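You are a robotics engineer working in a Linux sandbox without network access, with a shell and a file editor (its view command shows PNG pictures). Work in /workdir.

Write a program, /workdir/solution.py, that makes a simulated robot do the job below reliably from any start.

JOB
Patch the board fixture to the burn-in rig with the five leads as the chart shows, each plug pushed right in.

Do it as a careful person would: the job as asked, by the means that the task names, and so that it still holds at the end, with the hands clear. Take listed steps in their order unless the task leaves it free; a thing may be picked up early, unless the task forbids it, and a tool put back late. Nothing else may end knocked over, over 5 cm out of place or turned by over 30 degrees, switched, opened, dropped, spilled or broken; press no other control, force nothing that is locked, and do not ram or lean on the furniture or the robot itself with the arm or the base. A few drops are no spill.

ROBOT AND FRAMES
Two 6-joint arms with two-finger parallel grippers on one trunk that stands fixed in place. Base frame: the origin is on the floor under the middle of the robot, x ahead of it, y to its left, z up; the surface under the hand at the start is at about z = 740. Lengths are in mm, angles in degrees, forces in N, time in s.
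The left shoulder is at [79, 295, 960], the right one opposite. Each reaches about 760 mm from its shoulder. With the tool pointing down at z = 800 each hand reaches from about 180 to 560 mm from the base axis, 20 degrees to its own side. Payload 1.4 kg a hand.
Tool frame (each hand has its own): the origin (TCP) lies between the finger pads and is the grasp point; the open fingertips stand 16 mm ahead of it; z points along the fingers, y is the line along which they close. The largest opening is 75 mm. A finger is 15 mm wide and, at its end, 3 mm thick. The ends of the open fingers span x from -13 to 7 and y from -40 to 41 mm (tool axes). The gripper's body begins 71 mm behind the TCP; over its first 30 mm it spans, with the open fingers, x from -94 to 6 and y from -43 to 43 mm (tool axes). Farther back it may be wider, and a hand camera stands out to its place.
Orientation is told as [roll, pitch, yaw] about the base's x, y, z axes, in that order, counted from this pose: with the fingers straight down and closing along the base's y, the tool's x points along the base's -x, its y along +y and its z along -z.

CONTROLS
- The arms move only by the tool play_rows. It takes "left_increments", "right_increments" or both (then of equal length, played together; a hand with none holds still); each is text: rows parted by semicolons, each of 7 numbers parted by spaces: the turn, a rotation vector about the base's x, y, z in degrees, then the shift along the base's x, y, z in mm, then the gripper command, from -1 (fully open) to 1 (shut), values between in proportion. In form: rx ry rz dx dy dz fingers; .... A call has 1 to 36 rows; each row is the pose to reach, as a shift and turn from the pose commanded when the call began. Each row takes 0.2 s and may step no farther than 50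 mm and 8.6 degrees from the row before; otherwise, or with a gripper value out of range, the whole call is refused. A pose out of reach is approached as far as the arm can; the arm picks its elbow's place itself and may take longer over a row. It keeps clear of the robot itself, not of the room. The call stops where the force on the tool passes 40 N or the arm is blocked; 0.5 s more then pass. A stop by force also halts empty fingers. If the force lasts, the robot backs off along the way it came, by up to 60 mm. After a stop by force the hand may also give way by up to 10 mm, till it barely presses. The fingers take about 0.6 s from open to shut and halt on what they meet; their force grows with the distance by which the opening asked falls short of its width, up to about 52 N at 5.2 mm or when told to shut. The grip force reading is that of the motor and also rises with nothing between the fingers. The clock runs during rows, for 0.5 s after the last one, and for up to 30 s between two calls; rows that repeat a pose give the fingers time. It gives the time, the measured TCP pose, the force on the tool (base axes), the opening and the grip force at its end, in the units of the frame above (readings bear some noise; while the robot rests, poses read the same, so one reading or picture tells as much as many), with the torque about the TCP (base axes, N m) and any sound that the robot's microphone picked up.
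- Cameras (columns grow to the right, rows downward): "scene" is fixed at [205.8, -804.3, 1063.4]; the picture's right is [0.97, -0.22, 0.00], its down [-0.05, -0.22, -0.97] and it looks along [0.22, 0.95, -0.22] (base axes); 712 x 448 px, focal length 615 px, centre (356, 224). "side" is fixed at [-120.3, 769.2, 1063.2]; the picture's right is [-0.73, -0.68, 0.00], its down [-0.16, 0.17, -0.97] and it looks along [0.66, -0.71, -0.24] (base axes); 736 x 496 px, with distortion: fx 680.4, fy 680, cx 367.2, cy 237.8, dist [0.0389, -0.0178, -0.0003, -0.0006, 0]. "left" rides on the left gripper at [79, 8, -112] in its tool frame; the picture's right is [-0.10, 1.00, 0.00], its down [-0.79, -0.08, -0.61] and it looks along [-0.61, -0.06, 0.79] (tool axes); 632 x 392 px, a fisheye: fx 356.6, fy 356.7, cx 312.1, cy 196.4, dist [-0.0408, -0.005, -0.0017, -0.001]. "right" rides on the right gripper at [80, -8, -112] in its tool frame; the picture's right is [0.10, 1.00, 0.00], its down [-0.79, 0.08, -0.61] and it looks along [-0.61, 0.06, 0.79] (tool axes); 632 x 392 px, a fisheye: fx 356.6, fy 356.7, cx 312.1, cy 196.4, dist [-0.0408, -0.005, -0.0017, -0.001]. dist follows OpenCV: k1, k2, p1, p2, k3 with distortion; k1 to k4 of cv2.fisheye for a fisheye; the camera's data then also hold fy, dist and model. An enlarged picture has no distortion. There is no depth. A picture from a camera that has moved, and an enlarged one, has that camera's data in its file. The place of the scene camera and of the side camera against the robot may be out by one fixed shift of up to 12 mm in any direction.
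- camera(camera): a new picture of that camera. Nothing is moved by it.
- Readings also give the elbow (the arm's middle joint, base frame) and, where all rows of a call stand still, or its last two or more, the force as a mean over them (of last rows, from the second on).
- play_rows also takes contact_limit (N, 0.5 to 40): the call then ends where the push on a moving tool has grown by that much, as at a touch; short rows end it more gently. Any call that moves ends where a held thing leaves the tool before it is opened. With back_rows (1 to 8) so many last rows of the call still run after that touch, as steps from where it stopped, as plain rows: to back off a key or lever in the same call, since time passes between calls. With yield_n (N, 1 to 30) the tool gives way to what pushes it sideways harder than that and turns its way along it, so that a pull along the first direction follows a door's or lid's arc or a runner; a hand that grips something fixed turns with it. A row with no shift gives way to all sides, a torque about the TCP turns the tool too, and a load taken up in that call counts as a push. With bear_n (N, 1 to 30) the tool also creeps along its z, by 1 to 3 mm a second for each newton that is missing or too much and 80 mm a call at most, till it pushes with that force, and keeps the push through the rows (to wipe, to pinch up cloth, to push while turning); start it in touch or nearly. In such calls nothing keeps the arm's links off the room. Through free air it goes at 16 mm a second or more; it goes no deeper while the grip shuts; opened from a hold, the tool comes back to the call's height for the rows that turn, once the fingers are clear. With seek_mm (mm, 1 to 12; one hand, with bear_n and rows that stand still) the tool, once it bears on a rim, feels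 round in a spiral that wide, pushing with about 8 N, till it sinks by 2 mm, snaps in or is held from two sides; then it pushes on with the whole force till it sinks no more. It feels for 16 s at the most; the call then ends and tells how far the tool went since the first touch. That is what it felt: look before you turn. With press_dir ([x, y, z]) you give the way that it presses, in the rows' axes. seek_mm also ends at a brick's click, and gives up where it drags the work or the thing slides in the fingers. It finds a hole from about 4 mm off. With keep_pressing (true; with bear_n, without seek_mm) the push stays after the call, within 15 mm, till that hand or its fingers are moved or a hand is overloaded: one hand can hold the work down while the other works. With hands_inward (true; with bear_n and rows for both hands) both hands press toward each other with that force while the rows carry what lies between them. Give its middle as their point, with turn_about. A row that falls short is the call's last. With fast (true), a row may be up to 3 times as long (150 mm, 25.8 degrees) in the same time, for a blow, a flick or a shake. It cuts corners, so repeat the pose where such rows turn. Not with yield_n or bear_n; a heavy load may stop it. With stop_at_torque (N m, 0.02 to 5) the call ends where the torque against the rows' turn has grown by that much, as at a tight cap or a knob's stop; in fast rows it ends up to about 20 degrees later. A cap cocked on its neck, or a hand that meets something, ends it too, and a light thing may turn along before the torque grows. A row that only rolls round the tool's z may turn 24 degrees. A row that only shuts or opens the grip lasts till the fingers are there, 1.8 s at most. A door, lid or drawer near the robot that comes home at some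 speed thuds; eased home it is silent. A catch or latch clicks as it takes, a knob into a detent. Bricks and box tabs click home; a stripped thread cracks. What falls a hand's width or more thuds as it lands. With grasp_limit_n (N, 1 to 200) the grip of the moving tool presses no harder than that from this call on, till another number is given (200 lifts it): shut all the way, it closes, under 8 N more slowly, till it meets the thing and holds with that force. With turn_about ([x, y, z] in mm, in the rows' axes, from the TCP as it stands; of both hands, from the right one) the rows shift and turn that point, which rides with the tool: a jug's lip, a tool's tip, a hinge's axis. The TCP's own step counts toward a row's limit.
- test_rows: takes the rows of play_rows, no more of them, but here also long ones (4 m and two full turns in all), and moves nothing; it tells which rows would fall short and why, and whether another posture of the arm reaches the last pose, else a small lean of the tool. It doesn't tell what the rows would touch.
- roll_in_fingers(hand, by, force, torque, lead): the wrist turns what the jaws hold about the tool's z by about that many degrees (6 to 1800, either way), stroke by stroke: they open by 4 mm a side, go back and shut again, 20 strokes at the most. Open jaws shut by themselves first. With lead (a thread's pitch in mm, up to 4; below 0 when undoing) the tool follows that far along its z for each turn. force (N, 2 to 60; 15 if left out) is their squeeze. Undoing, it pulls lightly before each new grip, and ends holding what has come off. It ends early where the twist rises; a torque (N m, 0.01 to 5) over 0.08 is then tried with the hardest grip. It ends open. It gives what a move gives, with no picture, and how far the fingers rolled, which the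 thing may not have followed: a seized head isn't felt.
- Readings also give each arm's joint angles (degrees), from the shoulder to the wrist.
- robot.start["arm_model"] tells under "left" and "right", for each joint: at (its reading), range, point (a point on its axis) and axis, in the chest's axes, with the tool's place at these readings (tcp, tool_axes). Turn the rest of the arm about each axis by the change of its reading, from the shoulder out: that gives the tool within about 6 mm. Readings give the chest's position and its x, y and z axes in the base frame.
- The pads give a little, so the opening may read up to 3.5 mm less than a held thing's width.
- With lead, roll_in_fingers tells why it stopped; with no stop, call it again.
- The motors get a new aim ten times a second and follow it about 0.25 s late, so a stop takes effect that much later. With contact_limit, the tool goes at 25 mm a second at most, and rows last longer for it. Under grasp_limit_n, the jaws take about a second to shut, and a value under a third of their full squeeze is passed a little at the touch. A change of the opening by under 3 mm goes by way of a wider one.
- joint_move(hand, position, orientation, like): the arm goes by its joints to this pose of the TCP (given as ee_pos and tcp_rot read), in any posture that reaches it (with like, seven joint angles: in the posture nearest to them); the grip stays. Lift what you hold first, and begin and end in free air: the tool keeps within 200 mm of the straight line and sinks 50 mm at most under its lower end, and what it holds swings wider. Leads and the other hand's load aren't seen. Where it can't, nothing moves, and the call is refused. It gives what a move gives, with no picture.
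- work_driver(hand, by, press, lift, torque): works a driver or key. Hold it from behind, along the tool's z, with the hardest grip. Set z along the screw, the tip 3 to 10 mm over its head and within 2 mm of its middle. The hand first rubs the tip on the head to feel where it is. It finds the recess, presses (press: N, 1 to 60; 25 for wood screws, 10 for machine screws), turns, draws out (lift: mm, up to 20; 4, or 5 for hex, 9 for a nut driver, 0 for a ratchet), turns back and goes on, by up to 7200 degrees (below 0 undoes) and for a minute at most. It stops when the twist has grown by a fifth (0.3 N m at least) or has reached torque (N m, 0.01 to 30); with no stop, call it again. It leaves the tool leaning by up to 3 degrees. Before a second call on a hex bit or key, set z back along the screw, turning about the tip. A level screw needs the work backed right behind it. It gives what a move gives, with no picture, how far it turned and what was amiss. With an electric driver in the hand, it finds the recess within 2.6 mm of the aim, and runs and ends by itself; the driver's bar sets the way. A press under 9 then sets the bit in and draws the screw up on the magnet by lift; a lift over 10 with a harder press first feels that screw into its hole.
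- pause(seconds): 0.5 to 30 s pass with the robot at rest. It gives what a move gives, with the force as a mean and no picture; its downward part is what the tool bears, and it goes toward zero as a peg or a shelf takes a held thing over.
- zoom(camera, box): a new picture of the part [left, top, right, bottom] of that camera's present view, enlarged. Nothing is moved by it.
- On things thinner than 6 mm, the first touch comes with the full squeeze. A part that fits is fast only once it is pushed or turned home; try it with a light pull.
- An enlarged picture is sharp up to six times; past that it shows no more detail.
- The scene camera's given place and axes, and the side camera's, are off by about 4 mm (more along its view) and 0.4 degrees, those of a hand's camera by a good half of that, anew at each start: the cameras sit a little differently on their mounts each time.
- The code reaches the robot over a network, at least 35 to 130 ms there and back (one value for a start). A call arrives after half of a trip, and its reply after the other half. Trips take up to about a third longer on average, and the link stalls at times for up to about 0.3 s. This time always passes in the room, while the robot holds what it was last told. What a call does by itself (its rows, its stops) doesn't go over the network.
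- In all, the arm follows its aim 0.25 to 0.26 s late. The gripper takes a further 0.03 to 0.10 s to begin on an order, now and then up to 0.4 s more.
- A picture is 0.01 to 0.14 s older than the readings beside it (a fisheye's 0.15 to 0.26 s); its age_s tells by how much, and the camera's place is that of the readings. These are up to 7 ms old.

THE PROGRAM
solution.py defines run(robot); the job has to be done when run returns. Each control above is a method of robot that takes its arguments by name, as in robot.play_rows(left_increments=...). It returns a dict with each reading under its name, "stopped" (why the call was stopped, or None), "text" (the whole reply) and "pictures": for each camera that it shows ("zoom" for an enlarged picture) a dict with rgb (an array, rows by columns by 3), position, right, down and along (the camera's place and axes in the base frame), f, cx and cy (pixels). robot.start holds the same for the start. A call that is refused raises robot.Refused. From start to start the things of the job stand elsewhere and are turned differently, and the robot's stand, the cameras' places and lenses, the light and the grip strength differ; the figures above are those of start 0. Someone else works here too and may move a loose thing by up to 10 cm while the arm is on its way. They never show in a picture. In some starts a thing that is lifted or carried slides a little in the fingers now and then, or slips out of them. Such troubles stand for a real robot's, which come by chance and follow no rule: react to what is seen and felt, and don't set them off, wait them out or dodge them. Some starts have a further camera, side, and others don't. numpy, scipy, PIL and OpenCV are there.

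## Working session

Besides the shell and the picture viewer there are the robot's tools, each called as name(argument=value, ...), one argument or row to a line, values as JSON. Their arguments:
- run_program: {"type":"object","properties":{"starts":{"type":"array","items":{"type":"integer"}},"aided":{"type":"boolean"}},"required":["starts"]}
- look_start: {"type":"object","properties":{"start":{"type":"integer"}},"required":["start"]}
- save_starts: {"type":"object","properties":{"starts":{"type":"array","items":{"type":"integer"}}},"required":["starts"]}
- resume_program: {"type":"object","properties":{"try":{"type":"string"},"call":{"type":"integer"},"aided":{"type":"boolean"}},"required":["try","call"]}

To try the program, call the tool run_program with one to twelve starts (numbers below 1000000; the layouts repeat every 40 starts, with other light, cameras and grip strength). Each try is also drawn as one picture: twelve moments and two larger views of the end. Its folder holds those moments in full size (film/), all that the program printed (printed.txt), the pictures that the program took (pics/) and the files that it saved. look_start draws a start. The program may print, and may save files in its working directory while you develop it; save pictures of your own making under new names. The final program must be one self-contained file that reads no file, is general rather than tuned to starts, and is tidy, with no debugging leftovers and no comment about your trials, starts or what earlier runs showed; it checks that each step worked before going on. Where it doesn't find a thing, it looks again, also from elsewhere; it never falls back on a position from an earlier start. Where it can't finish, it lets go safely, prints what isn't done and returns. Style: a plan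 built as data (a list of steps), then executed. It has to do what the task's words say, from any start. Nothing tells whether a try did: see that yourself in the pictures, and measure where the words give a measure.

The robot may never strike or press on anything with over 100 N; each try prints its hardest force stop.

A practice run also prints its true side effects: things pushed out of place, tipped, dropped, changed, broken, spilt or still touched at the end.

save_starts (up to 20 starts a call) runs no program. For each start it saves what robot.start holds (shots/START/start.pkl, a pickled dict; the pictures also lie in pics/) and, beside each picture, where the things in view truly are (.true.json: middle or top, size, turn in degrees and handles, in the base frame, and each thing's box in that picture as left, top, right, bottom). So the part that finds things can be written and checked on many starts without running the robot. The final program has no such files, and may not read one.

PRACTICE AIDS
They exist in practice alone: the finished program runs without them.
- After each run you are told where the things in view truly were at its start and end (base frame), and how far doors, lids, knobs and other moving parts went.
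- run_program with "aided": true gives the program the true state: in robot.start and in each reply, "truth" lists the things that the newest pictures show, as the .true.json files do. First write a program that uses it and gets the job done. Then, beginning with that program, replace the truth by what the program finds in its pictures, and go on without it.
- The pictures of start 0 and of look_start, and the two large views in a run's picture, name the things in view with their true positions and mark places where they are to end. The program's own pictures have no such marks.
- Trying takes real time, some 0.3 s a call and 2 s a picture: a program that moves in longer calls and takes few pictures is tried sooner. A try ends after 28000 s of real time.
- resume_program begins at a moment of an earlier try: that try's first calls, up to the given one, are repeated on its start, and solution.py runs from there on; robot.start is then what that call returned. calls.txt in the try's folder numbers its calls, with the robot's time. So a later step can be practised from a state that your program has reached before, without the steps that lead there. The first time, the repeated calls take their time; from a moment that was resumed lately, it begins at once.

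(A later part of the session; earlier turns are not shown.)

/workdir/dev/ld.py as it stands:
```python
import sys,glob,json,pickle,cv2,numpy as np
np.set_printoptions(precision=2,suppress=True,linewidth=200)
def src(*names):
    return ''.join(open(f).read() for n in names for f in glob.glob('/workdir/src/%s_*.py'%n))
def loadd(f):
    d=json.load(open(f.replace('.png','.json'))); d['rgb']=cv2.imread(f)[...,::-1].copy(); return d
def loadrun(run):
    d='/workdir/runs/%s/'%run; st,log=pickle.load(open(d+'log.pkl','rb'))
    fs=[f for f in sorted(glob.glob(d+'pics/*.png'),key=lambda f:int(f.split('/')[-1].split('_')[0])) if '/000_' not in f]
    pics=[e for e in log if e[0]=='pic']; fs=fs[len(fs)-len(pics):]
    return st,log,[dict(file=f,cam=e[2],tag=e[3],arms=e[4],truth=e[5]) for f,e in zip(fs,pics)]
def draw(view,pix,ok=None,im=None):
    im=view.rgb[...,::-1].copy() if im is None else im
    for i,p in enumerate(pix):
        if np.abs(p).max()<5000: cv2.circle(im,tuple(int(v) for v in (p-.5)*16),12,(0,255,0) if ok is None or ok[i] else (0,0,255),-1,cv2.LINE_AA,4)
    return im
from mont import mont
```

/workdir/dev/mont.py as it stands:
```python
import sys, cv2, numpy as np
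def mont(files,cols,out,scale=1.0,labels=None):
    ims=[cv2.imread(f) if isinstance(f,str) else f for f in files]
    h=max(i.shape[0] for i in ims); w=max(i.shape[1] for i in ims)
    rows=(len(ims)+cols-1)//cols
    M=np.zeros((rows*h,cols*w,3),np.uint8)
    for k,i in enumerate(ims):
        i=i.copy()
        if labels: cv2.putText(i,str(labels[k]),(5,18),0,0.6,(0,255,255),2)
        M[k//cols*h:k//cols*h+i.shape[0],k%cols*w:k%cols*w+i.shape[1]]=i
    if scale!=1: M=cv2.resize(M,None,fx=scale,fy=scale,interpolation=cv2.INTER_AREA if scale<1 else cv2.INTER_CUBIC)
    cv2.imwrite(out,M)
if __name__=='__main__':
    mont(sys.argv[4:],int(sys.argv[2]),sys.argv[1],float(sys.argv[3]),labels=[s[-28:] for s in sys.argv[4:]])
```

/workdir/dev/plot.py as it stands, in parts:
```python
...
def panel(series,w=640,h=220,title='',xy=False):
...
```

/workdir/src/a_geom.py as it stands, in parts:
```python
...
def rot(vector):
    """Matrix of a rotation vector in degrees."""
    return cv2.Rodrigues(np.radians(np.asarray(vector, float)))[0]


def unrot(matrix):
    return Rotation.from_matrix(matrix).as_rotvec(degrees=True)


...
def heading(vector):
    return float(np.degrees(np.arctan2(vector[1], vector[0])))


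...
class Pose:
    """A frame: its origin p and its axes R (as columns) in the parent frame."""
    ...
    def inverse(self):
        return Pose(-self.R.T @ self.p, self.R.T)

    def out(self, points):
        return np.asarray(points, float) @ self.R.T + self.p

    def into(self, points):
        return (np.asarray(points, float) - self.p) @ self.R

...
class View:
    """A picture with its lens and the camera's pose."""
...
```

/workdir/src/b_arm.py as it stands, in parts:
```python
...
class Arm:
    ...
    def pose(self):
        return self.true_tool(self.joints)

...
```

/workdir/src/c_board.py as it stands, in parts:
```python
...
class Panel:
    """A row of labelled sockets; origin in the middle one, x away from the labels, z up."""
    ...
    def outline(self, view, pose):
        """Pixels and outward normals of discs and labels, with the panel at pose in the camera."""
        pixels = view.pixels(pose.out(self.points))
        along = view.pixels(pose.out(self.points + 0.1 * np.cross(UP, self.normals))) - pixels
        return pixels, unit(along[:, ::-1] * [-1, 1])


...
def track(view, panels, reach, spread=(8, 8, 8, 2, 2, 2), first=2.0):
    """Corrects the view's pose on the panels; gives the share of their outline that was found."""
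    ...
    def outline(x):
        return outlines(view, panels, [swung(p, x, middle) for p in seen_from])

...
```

```bash
cd /workdir; grep -v "^seen\|^pred" runs/022_start19/printed.txt | head -112 | cut -c1-110; python dev/mont.py pics/m.png 5 0.5 $(python - <<'E'
import sys; sys.path.insert(0,'dev')
from ld import *
st,log,pics=loadrun('022_start19')
L=[p['file'] for p in pics if p['cam']=='scene']
print(' '.join(f for i,f in enumerate(L) if i%5>1))
E
)
```

```text
nosight left 30 5
nosight left 5 7
fix [403.6  30.4 771.2] 1.5794280704433903 gap [101.8   0.   25.1]
LEAD white 31
hover [ 422.  -218.3  735.6] 95 0.75 0.69 ([423.0, -226.0, 746.0], 90)
hover [ 422.5 -217.9  739.4] 95 0.77 0.85 ([423.0, -226.0, 746.0], 90)
held 10.8 [ 0.3 -0.5 18.1] a54 s-1 r0 0.55 0.75
held 10.8 [-4.9  0.2 19.8] a39 s-0 r1 0.75 0.75
   high tip [-2.1, -0.6, 17.3] tilt [-0.4  0.3] sh 0.88 0.54 in [-6.1  0.  19.3] F [0.3 0.3 0.3]
   hover tip [2.4, -0.6, 10.8] tilt [ 0.6 -0.1] sh 0.85 0.63 in [-6.1 -0.  19.5] F [-1.1 -0.5 -0.5]
   try0 tip [-1.0, -0.1, -1.3] tilt [-0.1 -0.1] sh 0.72 0.52 in [-6.3  0.  19.6] F [ 0.6 -0.4  8.3]
   hover tip [-3.2, -0.2, -0.8] tilt [-0.6 -0.1] sh 0.73 0.48 in [-5.6  0.1 18.8] F [-2.8 -0.6 -0.6]
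   try1 tip [-3.8, 0.1, -1.3] tilt [-0.9 -0.1] sh 0.70 0.49 in [-4.3  0.1 17.6] F [-0.8 -0.1  9.5]
   hover tip [-3.6, 0.4, 0.2] tilt [-0.7  0. ] sh 0.72 0.51 in [-4.1  0.2 17.3] F [-1.6 -0.5 -1.3]
   try2 tip [-4.4, 0.2, -1.3] tilt [-1. -0.] sh 0.73 0.47 in [-4.3  0.2 17.5] F [ 0.6 -1.1  8.4]
   hover tip [-2.3, -0.1, 3.8] tilt [-0.5 -0. ] sh 0.78 0.54 in [-6.1  0.  19.4] F [ 1.2 -0.2 -1.1]
   try3 tip [-4.4, -0.4, -1.4] tilt [-1.3 -0.2] sh 0.76 0.48 in [-4.4  0.2 17.1] F [-1.3 -0.3  6.5]
   hover tip [1.1, 0.1, 8.9] tilt [0.2 0.1] sh 0.81 0.41 in [-7.5  0.1 22.1] F [ 1.6 -0.2  0.1]
   try4 tip [-0.8, -0.1, -1.5] tilt [-0.6 -0. ] sh 0.73 0.46 in [-6.4 -0.  21.5] F [-1.8  0.2  5.9]
   hover tip [-0.0, -0.5, 7.7] tilt [0.  0.1] sh 0.90 0.58 in [-6.1  0.  19.4] F [-1.1 -0.3  0.3]
   try5 tip [-3.1, -1.6, -1.4] tilt [-0.5 -0.2] sh 0.74 0.51 in [-5.6  0.1 18.8] F [ 1.3 -0.7  8.6]
   hover tip [-1.6, -1.1, 3.7] tilt [-0.4 -0.1] sh 0.79 0.56 in [-6.1  0.  19.4] F [ 0.7 -0.   0.1]
   try6 tip [-3.9, -1.5, -1.3] tilt [-1.1 -0.2] sh 0.70 0.58 in [-4.3  0.2 17.5] F [-1.1  0.6  6.5]
   hover tip [0.3, -1.1, 9.7] tilt [0.1 0. ] sh 0.86 0.54 in [-6.3  0.  19.6] F [-1.   1.1 -0.8]
   try7 tip [-4.8, -1.3, -1.4] tilt [-0.8 -0.1] sh 0.72 0.51 in [-5.2  0.2 18.4] F [ 0.8 -1.1  7. ]
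   high tip [3.1, 2.0, 18.2] tilt [0.2 0.6] sh 0.76 0.63 in [ 1.3  0.1 16.2] F [-0.4 -0.3  0.1]
   hover tip [-0.0, -0.1, 6.0] tilt [-0.3  0.1] sh 0.79 0.66 in [ 1.8 -0.1 15.5] F [0.1 0.2 1.2]
   try0 tip [-0.0, 0.9, -1.0] tilt [0.6 0.3] sh 0.75 0.73 in [ 2.5 -0.1 14.9] F [-3.5 -1.  10.9]
   hover tip [-1.5, 2.0, 5.4] tilt [-0.1  0. ] sh 0.75 0.62 in [ 1.2 -0.2 16.4] F [-0.  -0.3  0.4]
   try1 tip [0.9, 2.1, -1.0] tilt [0.5 0.2] sh 0.76 0.70 in [ 2.9 -0.2 14.3] F [-4.3  0.6 10.4]
   hover tip [-1.3, 0.5, 6.5] tilt [-0.2 -0. ] sh 0.76 0.59 in [ 1.7 -0.1 15.6] F [-0.2  0.4  0.3]
   try2 tip [-0.4, 0.0, -1.0] tilt [0.6 0.3] sh 0.74 0.67 in [ 2.5 -0.1 14.8] F [-3.9 -1.5 10.3]
   hover tip [-1.7, -0.7, 3.9] tilt [-0.3 -0. ] sh 0.76 0.70 in [ 1.4 -0.  16. ] F [ 0.7  0.1 -0.3]
   try3 tip [-0.3, -0.4, -1.0] tilt [-0.  0.] sh 0.75 0.66 in [ 2.7 -0.1 14.4] F [-4.7 -0.4 12.1]
   hover tip [-0.1, -0.4, 6.5] tilt [ 0.1 -0. ] sh 0.77 0.58 in [ 1.6 -0.  15.5] F [ 0.  -0.4 -0.2]
   try4 tip [2.5, -0.3, -7.1] tilt [0.1 0.2] sh 0.74 0.67 in [ 1.1 -0.  16.3] F [3.9 1.7 2.3]
   push7 tip [2.9, -0.3, -9.7] tilt [0.9 0.8] sh 0.73 0.58 in [ 0.4  0.1 17.2] F [-0.7 -0.7  8. ]
   push9 tip [2.8, -0.3, -12.3] tilt [0.6 0.7] sh 0.75 0.49 in [ 1.  -0.1 16.6] F [1.  0.  7.4]
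  STOP call 154 None [('heard', 'snap')]
   push11 tip [2.8, -0.2, -14.3] tilt [0.8 0.7] sh 0.68 0.43 in [ 2.5 -0.4 14.9] F [ 2.3 -0.2  6.5]
DONE white False True
LEAD yellow 163
hover [228.3 241.3 739.3] -84 0.72 0.72 ([243.0, 235.0, 746.0], 90)
hover [228.6 240.9 741.6] -84 0.61 0.73 ([243.0, 235.0, 746.0], 90)
held 10.8 [ 0.3 -0.1 17.1] a53 s-1 r-0 0.71 0.75
held 10.8 [-2.1  0.  15.7] a56 s-0 r0 0.89 0.76
   high tip [4.2, 0.3, 22.4] tilt [0.7 0.3] sh 0.82 0.65 in [ 0.3  0.  16.9] F [ 0.3 -0.7 -0.3]
   hover tip [-0.2, -1.8, 8.1] tilt [ 0.1 -0.1] sh 0.78 0.75 in [ 0.5  0.  16.5] F [-1.   0.7 -0.3]
   try0 tip [-0.2, -0.3, -0.9] tilt [-0.2 -0.1] sh 0.72 0.72 in [ 0.2 -0.  17. ] F [-0.3 -0.7  7.9]
   hover tip [0.0, -1.1, 6.6] tilt [ 0.  -0.1] sh 0.78 0.76 in [ 0.5 -0.  16.6] F [-0.1 -0.2 -0.2]
   try1 tip [-0.0, -0.5, -1.0] tilt [-0.2 -0.1] sh 0.73 0.75 in [ 0.  -0.  17.2] F [-0.4 -0.3  8. ]
   hover tip [-0.8, 0.7, 8.6] tilt [0.1 0. ] sh 0.79 0.76 in [ 0.5  0.  16.6] F [-1.4 -0.2 -0.3]
   try2 tip [-1.2, -0.3, -1.2] tilt [-0.6 -0.2] sh 0.74 0.70 in [ 0.5  0.1 16.5] F [-1.7 -0.2  8.8]
   hover tip [-2.0, -1.3, 4.6] tilt [-0.3 -0.1] sh 0.79 0.76 in [ 0.5  0.  16.5] F [-0.7 -1.  -0.5]
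   try3 tip [-0.4, -0.8, -1.1] tilt [-0.3 -0. ] sh 0.73 0.72 in [ 0.2 -0.  16.9] F [-3.9  0.6  9.5]
   hover tip [-0.4, -2.0, 9.2] tilt [-0. -0.] sh 0.79 0.73 in [ 0.4  0.  16.5] F [-0.6  0.4  1.2]
   try4 tip [2.1, -0.4, -8.8] tilt [-0.5 -0.2] sh 0.72 0.61 in [ 0.8  0.  16.2] F [1.6 0.2 5.1]
   push7 tip [2.3, -0.4, -12.7] tilt [0.4 0. ] sh 0.66 0.52 in [ 0.4 -0.  16.8] F [0.4 0.1 6.9]
  STOP call 226 None [('heard', 'snap')]
   push9 tip [1.8, -0.1, -14.0] tilt [1.2 0.7] sh 0.69 0.44 in [ 1.7  0.1 15.5] F [-0.8  0.2  9.2]
   high tip [4.0, 1.1, 15.2] tilt [ 0.2 -0.2] sh 0.76 0.68 in [-2.   0.  15.6] F [ 0.3  0.3 -0.6]
   hover tip [1.4, 0.5, 10.5] tilt [0.3 0.4] sh 0.76 0.75 in [-1.8  0.  15.5] F [0.4 0.3 0.1]
   try0 tip [1.2, 0.2, -7.7] tilt [-0.1  0.4] sh 0.72 0.70 in [-2.1  0.  15.7] F [2.  1.1 3.5]
  STOP call 244 None [('heard', 'snap')]
   push7 tip [0.8, 0.8, -12.7] tilt [0.4 0.6] sh 0.47 0.65 in [-1.3 -0.1 14.7] F [1.6 0.5 5.9]
DONE yellow True True
LEAD blue 253
hover [339.5 206.1 738.4] -119 0.72 0.72 ([351.0, 196.0, 746.0], 90)
hover [339.9 206.4 741.3] -119 0.81 0.82 ([351.0, 196.0, 746.0], 90)
held 10.8 [ 0.1 -0.4 16.9] a53 s-2 r0 0.65 0.74
held 11.2 [ 1.  -0.  15.1] a55 s-0 r2 0.93 0.75
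   high tip [1.8, 0.3, 14.6] tilt [-0.6  0.3] sh 0.80 0.58 in [-0.9 -0.2 18.6] F [-0.9  0.1 -0.2]
   hover tip [0.7, 0.9, 9.7] tilt [0.1 0.2] sh 0.76 0.63 in [-0.9 -0.1 18.5] F [-0.1  0.1  0.1]
   try0 tip [-0.0, 0.9, -1.0] tilt [-0.4 -0. ] sh 0.69 0.62 in [-0.7 -0.2 18.2] F [-3.  -0.2 11.1]
   hover tip [1.1, 1.1, 5.9] tilt [-0.1  0.1] sh 0.73 0.72 in [-0.5 -0.1 17.9] F [0.7 0.3 0.2]
   try1 tip [-0.8, 0.9, -0.9] tilt [0.  0.1] sh 0.69 0.58 in [-0.7  0.  18.1] F [-3.6 -0.3  8.5]
   hover tip [-0.2, 0.4, 9.3] tilt [0.2 0. ] sh 0.73 0.67 in [-0.7 -0.1 18. ] F [ 0.3 -0.2  0.6]
   try2 tip [-1.8, 0.4, -0.9] tilt [-0.  0.] sh 0.68 0.61 in [-0.7 -0.1 18.2] F [-2.2  0.4  9.8]
   hover tip [-1.7, 0.1, 8.5] tilt [-0.2  0. ] sh 0.73 0.66 in [-0.8 -0.1 18.4] F [1.  0.1 1. ]
   try3 tip [-0.3, -0.0, -0.9] tilt [ 0.1 -0. ] sh 0.66 0.62 in [-0.8 -0.2 18.4] F [-3.5 -0.3  9.8]
   hover tip [2.0, 0.8, 6.4] tilt [0.2 0. ] sh 0.70 0.70 in [-0.7 -0.1 18.2] F [0.9 0.2 0.4]
   try4 tip [-0.9, 0.1, -0.8] tilt [-0.3 -0.1] sh 0.68 0.57 in [-0.8 -0.2 18.3] F [-2.8 -0.5  8.1]
   hover tip [-3.2, -2.1, 5.4] tilt [-0.3 -0.1] sh 0.74 0.65 in [-0.7 -0.1 18.3] F [-1.2 -0.6  0.9]
   try5 tip [-3.2, -2.1, -1.0] tilt [-0.1 -0.1] sh 0.68 0.62 in [-0.4  0.  17.7] F [-1.9 -1.3  9.2]
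   hover tip [-0.2, -0.6, 8.4] tilt [-0.2  0. ] sh 0.75 0.63 in [-0.7 -0.1 18.1] F [0.4 0.1 0.1]
   try6 tip [0.9, 0.2, -0.9] tilt [0.  0.1] sh 0.72 0.61 in [-0.7 -0.1 18.2] F [-0.9 -0.   9.4]
   hover tip [-2.5, 0.6, 4.9] tilt [-0.5 -0. ] sh 0.70 0.66 in [-0.7 -0.1 18. ] F [ 0.2  0.3 -0.5]
   try7 tip [-1.1, -0.2, -0.9] tilt [0.2 0.1] sh 0.68 0.62 in [-0.5 -0.1 17.9] F [-4.1 -0.6  9.6]
   high tip [1.9, 1.8, 14.6] tilt [-0.6 -0.1] sh 0.71 0.75 in [ 0.8  0.1 15.5] F [-2.5 -1.6 -0.5]
   hover tip [-2.1, 0.4, 4.9] tilt [-0.5  0. ] sh 0.69 0.71 in [ 1.   0.1 15.3] F [-1.   0.5  0.3]
   try0 tip [1.3, 0.1, -7.6] tilt [-0.1  0.6] sh 0.65 0.61 in [ 1.   0.  15.2] F [1.1 0.5 4.7]
  STOP call 348 None [('heard', 'snap')]
   push7 tip [2.2, 0.1, -13.8] tilt [0.6 0.5] sh 0.72 0.44 in [ 2.9 -0.2 13.1] F [-0.6 -0.2  6.8]
DONE blue False True
LEAD black 357
hover [499.1 270.  739.6] -84 0.89 0.69 ([511.0, 255.0, 746.0], 90)
hover [499.5 270.2 740.6] -83 0.90 0.75 ([511.0, 255.0, 746.0], 90)
held 10.8 [-2.8  0.  21.8] a53 s-0 r-0 0.80 0.76
held 11.2 [ 0.6 -0.1 14.6] a55 s-1 r2 0.91 0.69
   high tip [3.1, 0.6, 22.6] tilt [ 0.4 -0.1] sh 0.74 0.78 in [-2.8  0.1 21.9] F [-0.7 -0.7  0.1]
   hover tip [-0.9, -0.1, 7.8] tilt [-0.  -0.1] sh 0.72 0.72 in [-2.7  0.1 21.7] F [-2.  -0.2 -0.2]
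   try0 tip [1.7, -0.3, -8.2] tilt [-0.2  0. ] sh 0.66 0.65 in [-2.8  0.1 21.7] F [2.3 0.2 4.9]
  STOP call 394 None [('heard', 'snap')]
   push7 tip [2.4, -0.3, -14.2] tilt [0.4 0.1] sh 0.65 0.39 in [-1.7 -0.1 20.7] F [-0.9 -1.1  7. ]
   high tip [2.4, 1.7, 15.9] tilt [-0.2  0.2] sh 0.66 0.62 in [ 0.6 -0.  14.8] F [-0.4  0.1 -0.5]
   hover tip [0.8, 0.3, 6.0] tilt [-0.1  0.1] sh 0.70 0.68 in [ 0.2  0.  15.2] F [ 1.3 -0.9  0.3]
   try0 tip [0.2, -0.2, -7.9] tilt [-0.4 -0. ] sh 0.70 0.49 in [ 1.4 -0.1 13.5] F [1.7 1.  3. ]
  STOP call 412 None [('heard', 'snap')]
   push7 tip [0.6, -0.3, -13.8] tilt [ 0.8 -0. ] sh 0.70 0.44 in [ 1.9  0.2 13.4] F [-1.  -1.2  7.5]
DONE black True True
LEAD red 421
hover [ 283.3 -186.1  735.6] 107 0.85 0.71 ([285.0, -190.0, 746.0], 90)
```

View /workdir/pics/m.png

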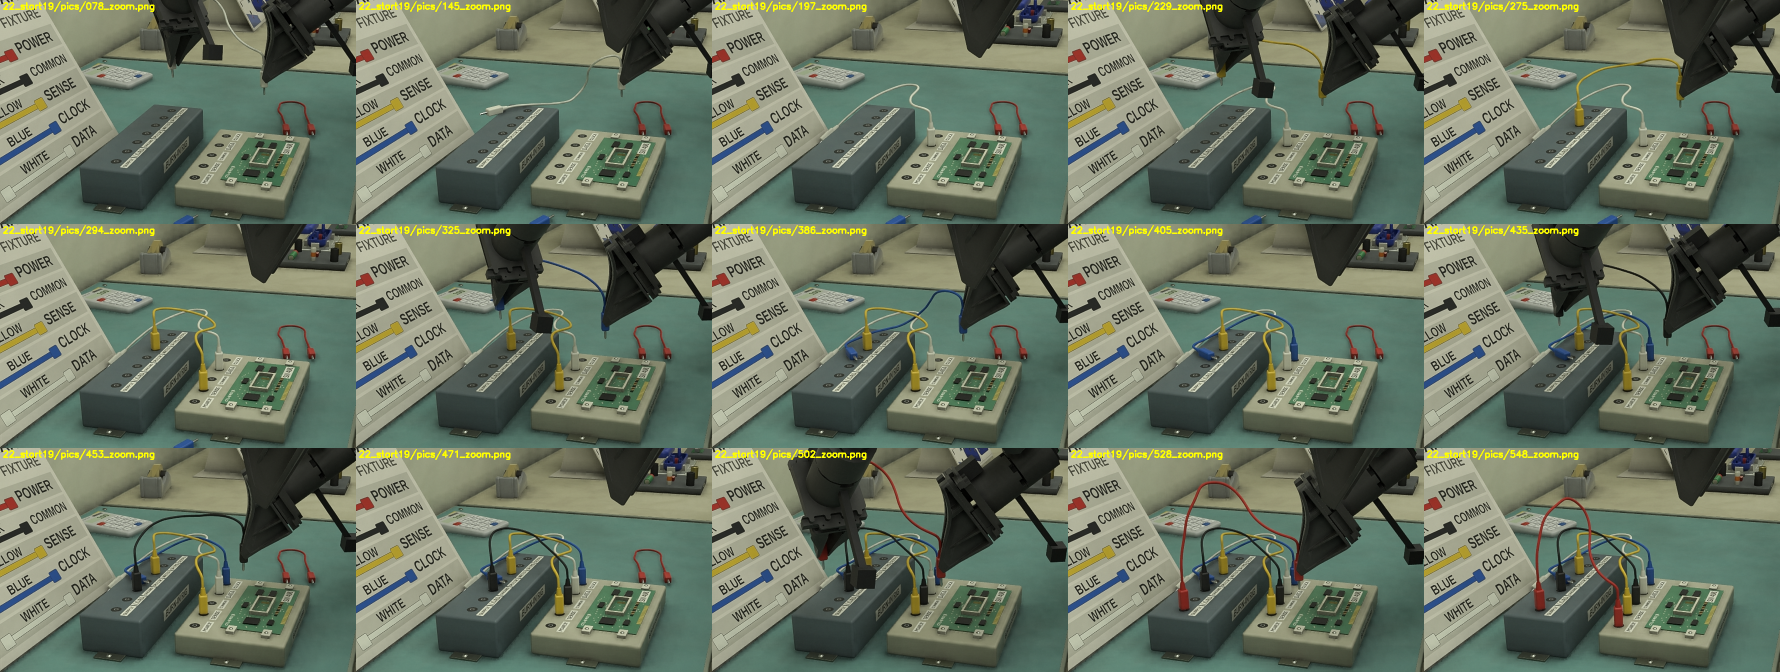

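```bash
cd /workdir/dev; cat > u13.py <<'E'
from ld import *
exec(src('a','b','c','d','e'))
st,log,pics=loadrun('022_start19')
panels={5:Panel(5,40.),7:Panel(7,36.)}
for p,(a,b) in zip(panels.values(),st['extra']): p.pose=Pose(a,b)
import itertools as it
ims=[]
for tag,g in it.groupby([p for p in pics if p['tag'] and p['tag'][0]=='insert' and p['cam']!='scene'],lambda p:p['tag']):
    g=list(g); print(tag,len(g)); panel=panels[tag[2]]; S=panel.pose.out(panel.sockets[tag[3]])
    for p in g[:3]+g[-2:-1]:
        v=View(loadd(p['file'])); A=p['arms'][p['cam']]; own=v.pose=Pose(*A['cam']); f=rot([0,0,heading(A['tool'][1][:,2])])
        sh,fit=track(v,[panel],6,(4,4,4,.5,.5,.5)); sh,fit=track(v,[panel],1,(4,4,4,.5,.5,.5))
        print('   ',p['file'][-12:-9],'f',int(v.focal[0]),'slack at S',(v.pose.out(own.into(S))-S)@f,unrot(v.pose.R@own.R.T)@f,'sh %.2f'%sh,'sd',np.sqrt(np.diag(fit[1]))[:3],'cam',(v.pose.p-S)@f)
        if len(ims)<12 and p in(g[0],g[1]):
            px=panel.outline(v,v.pose.inverse()@panel.pose)[0]; ims.append(draw(v,px))
mont(ims[2:8],3,'../pics/m.png',.9)
E
python u13.py
```

```text
('insert', 'white', 7, 0) 17
    080 f 1151 slack at S [ 0.32  0.74 -0.46] [ 0.48 -0.01 -0.15] sh 0.88 sd [0.15 0.34 0.66] cam [-148.72    5.65   93.12]
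    083 f 1105 slack at S [ 0.76  0.13 -0.44] [ 0.18 -0.2  -0.58] sh 0.85 sd [0.07 0.23 0.58] cam [-145.4     6.65   83.88]
    087 f 1113 slack at S [2.12 0.84 2.63] [ 0.26 -0.47 -0.44] sh 0.75 sd [0.05 0.13 0.4 ] cam [-147.94    6.61   73.69]
    133 f 1120 slack at S [ 0.01  2.   -0.64] [ 0.17 -0.07 -0.24] sh 0.84 sd [0.06 0.22 0.58] cam [-147.16    5.6    85.09]
('insert', 'white', 5, 1) 14
    149 f 1031 slack at S [ 4.6   0.72 -0.43] [-0.23 -0.22  0.56] sh 0.79 sd [0.09 0.12 0.31] cam [-146.48   -6.15   57.37]
    151 f 1058 slack at S [ 5.39 -0.39 -1.01] [-0.15 -0.14  0.48] sh 0.78 sd [0.05 0.12 0.34] cam [-149.52   -8.79   46.98]
    154 f 1062 slack at S [ 6.96 -0.64  0.96] [-0.01 -0.55  0.23] sh 0.76 sd [0.07 0.14 0.48] cam [-150.23   -7.2    37.54]
    186 f 1054 slack at S [ 7.51 -0.88  1.08] [ 0.09 -0.51  0.14] sh 0.76 sd [0.08 0.13 0.63] cam [-147.88   -8.02   26.4 ]
('insert', 'yellow', 7, 2) 13
    231 f 1008 slack at S [ 2.42  2.01 -0.18] [-0.05 -0.3  -0.7 ] sh 0.82 sd [0.11 0.18 0.49] cam [-145.01    9.56   62.48]
    233 f 1033 slack at S [ 2.27  0.42 -0.21] [ 0.   -0.14 -0.74] sh 0.78 sd [0.07 0.1  0.34] cam [-149.12    7.     49.98]
    236 f 1034 slack at S [4.37 1.83 2.92] [ 0.2  -0.56 -0.73] sh 0.74 sd [0.09 0.09 0.39] cam [-148.49    8.08   41.26]
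    265 f 1014 slack at S [3.77 3.59 2.52] [ 0.03 -0.53 -0.62] sh 0.65 sd [0.12 0.09 0.49] cam [-147.09    8.25   28.52]
('insert', 'yellow', 5, 3) 4
    279 f 1015 slack at S [ 4.58 -0.08 -1.96] [-0.38 -0.05  0.7 ] sh 0.76 sd [0.05 0.13 0.32] cam [-146.25   -9.18   45.45]
    281 f 1039 slack at S [ 4.69  0.07 -1.91] [-0.36 -0.11  0.67] sh 0.76 sd [0.06 0.14 0.39] cam [-149.22   -9.23   40.59]
    284 f 1054 slack at S [ 6.35 -0.53 -0.4 ] [-0.17 -0.37  0.27] sh 0.75 sd [0.07 0.13 0.6 ] cam [-149.59   -8.91   23.33]
    284 f 1054 slack at S [ 6.35 -0.53 -0.4 ] [-0.17 -0.37  0.27] sh 0.75 sd [0.07 0.13 0.6 ] cam [-149.59   -8.91   23.33]
('insert', 'blue', 7, 3) 17
    327 f 1031 slack at S [2.62 0.22 0.06] [-0.09 -0.2  -0.75] sh 0.80 sd [0.07 0.11 0.33] cam [-147.46   11.24   56.23]
    330 f 1037 slack at S [2.78 1.07 0.26] [-0.1  -0.22 -0.69] sh 0.77 sd [0.07 0.1  0.31] cam [-149.34   11.56   49.79]
    333 f 1047 slack at S [4.29 2.21 3.46] [ 0.06 -0.68 -0.78] sh 0.70 sd [0.07 0.09 0.34] cam [-149.7    11.27   40.34]
    374 f 1056 slack at S [2.44 2.35 0.07] [-0.2  -0.15 -0.62] sh 0.70 sd [0.09 0.1  0.34] cam [-152.44   11.05   46.83]
('insert', 'blue', 5, 0) 4
    389 f 1014 slack at S [ 3.94  1.4  -0.  ] [-0.12 -0.09  0.47] sh 0.71 sd [0.13 0.14 0.41] cam [-145.92   -8.37   51.09]
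    391 f 1049 slack at S [ 4.04  1.54 -0.32] [-0.14 -0.    0.5 ] sh 0.68 sd [0.15 0.14 0.49] cam [-150.14   -9.78   41.37]
    394 f 1033 slack at S [ 6.34 -0.15  0.83] [ 0.16 -0.42  0.25] sh 0.64 sd [0.18 0.13 0.69] cam [-147.59   -9.47   27.73]
    394 f 1033 slack at S [ 6.34 -0.15  0.83] [ 0.16 -0.42  0.25] sh 0.64 sd [0.18 0.13 0.69] cam [-147.59   -9.47   27.73]
('insert', 'black', 7, 4) 4
    437 f 1054 slack at S [3.31 1.49 0.72] [-0.16 -0.52 -0.79] sh 0.73 sd [0.13 0.23 0.62] cam [-151.77    9.36   61.24]
    439 f 1079 slack at S [2.92 2.34 0.88] [-0.22 -0.33 -0.69] sh 0.70 sd [0.1  0.14 0.49] cam [-155.81    8.48   48.17]
    442 f 1064 slack at S [4.26 2.14 2.97] [-0.05 -0.6  -0.77] sh 0.66 sd [0.11 0.09 0.46] cam [-153.1     8.41   32.6 ]
    442 f 1064 slack at S [4.26 2.14 2.97] [-0.05 -0.6  -0.77] sh 0.66 sd [0.11 0.09 0.46] cam [-153.1     8.41   32.6 ]
('insert', 'black', 5, 2) 4
    456 f 1013 slack at S [ 4.72  0.32 -1.33] [-0.24 -0.14  0.68] sh 0.69 sd [0.12 0.14 0.38] cam [-145.     -7.51   51.08]
    458 f 1035 slack at S [ 5.49 -0.87 -1.68] [-0.25 -0.15  0.63] sh 0.71 sd [0.06 0.15 0.46] cam [-147.14   -8.95   41.3 ]
    461 f 1046 slack at S [ 6.51 -0.44 -0.21] [-0.13 -0.37  0.35] sh 0.69 sd [0.07 0.13 0.55] cam [-147.65   -9.09   28.52]
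    461 f 1046 slack at S [ 6.51 -0.44 -0.21] [-0.13 -0.37  0.35] sh 0.69 sd [0.07 0.13 0.55] cam [-147.65   -9.09   28.52]
('insert', 'red', 7, 6) 7
    504 f 1035 slack at S [3.39 1.27 1.43] [-0.3  -0.53 -0.53] sh 0.75 sd [0.12 0.19 0.56] cam [-145.09    9.9    61.46]
    506 f 1059 slack at S [3.38 1.88 1.1 ] [-0.33 -0.44 -0.59] sh 0.73 sd [0.12 0.14 0.58] cam [-149.68    9.4    48.47]
    509 f 1060 slack at S [4.82 2.26 4.3 ] [-0.22 -0.81 -0.73] sh 0.75 sd [0.11 0.13 0.6 ] cam [-148.97    7.68   44.23]
    517 f 1037 slack at S [3.72 2.26 4.29] [-0.31 -0.73 -0.58] sh 0.69 sd [0.24 0.19 1.23] cam [-147.89    8.99   32.68]
('insert', 'red', 5, 4) 5
    531 f 1028 slack at S [ 3.49 -0.82 -1.87] [-0.61  0.04  0.45] sh 0.70 sd [0.06 0.23 0.44] cam [-146.57   -7.62   59.73]
    533 f 1035 slack at S [ 4.31 -1.71 -2.44] [-0.49 -0.    0.3 ] sh 0.70 sd [0.05 0.24 0.6 ] cam [-147.59   -6.95   48.41]
    536 f 1049 slack at S [ 6.32 -1.65 -0.61] [-0.29 -0.35  0.09] sh 0.72 sd [0.06 0.17 0.65] cam [-148.26   -8.09   32.07]
    538 f 1046 slack at S [ 6.4  -2.39 -0.2 ] [-0.41 -0.41 -0.14] sh 0.74 sd [0.08 0.17 0.67] cam [-149.21   -7.33   28.13]
```

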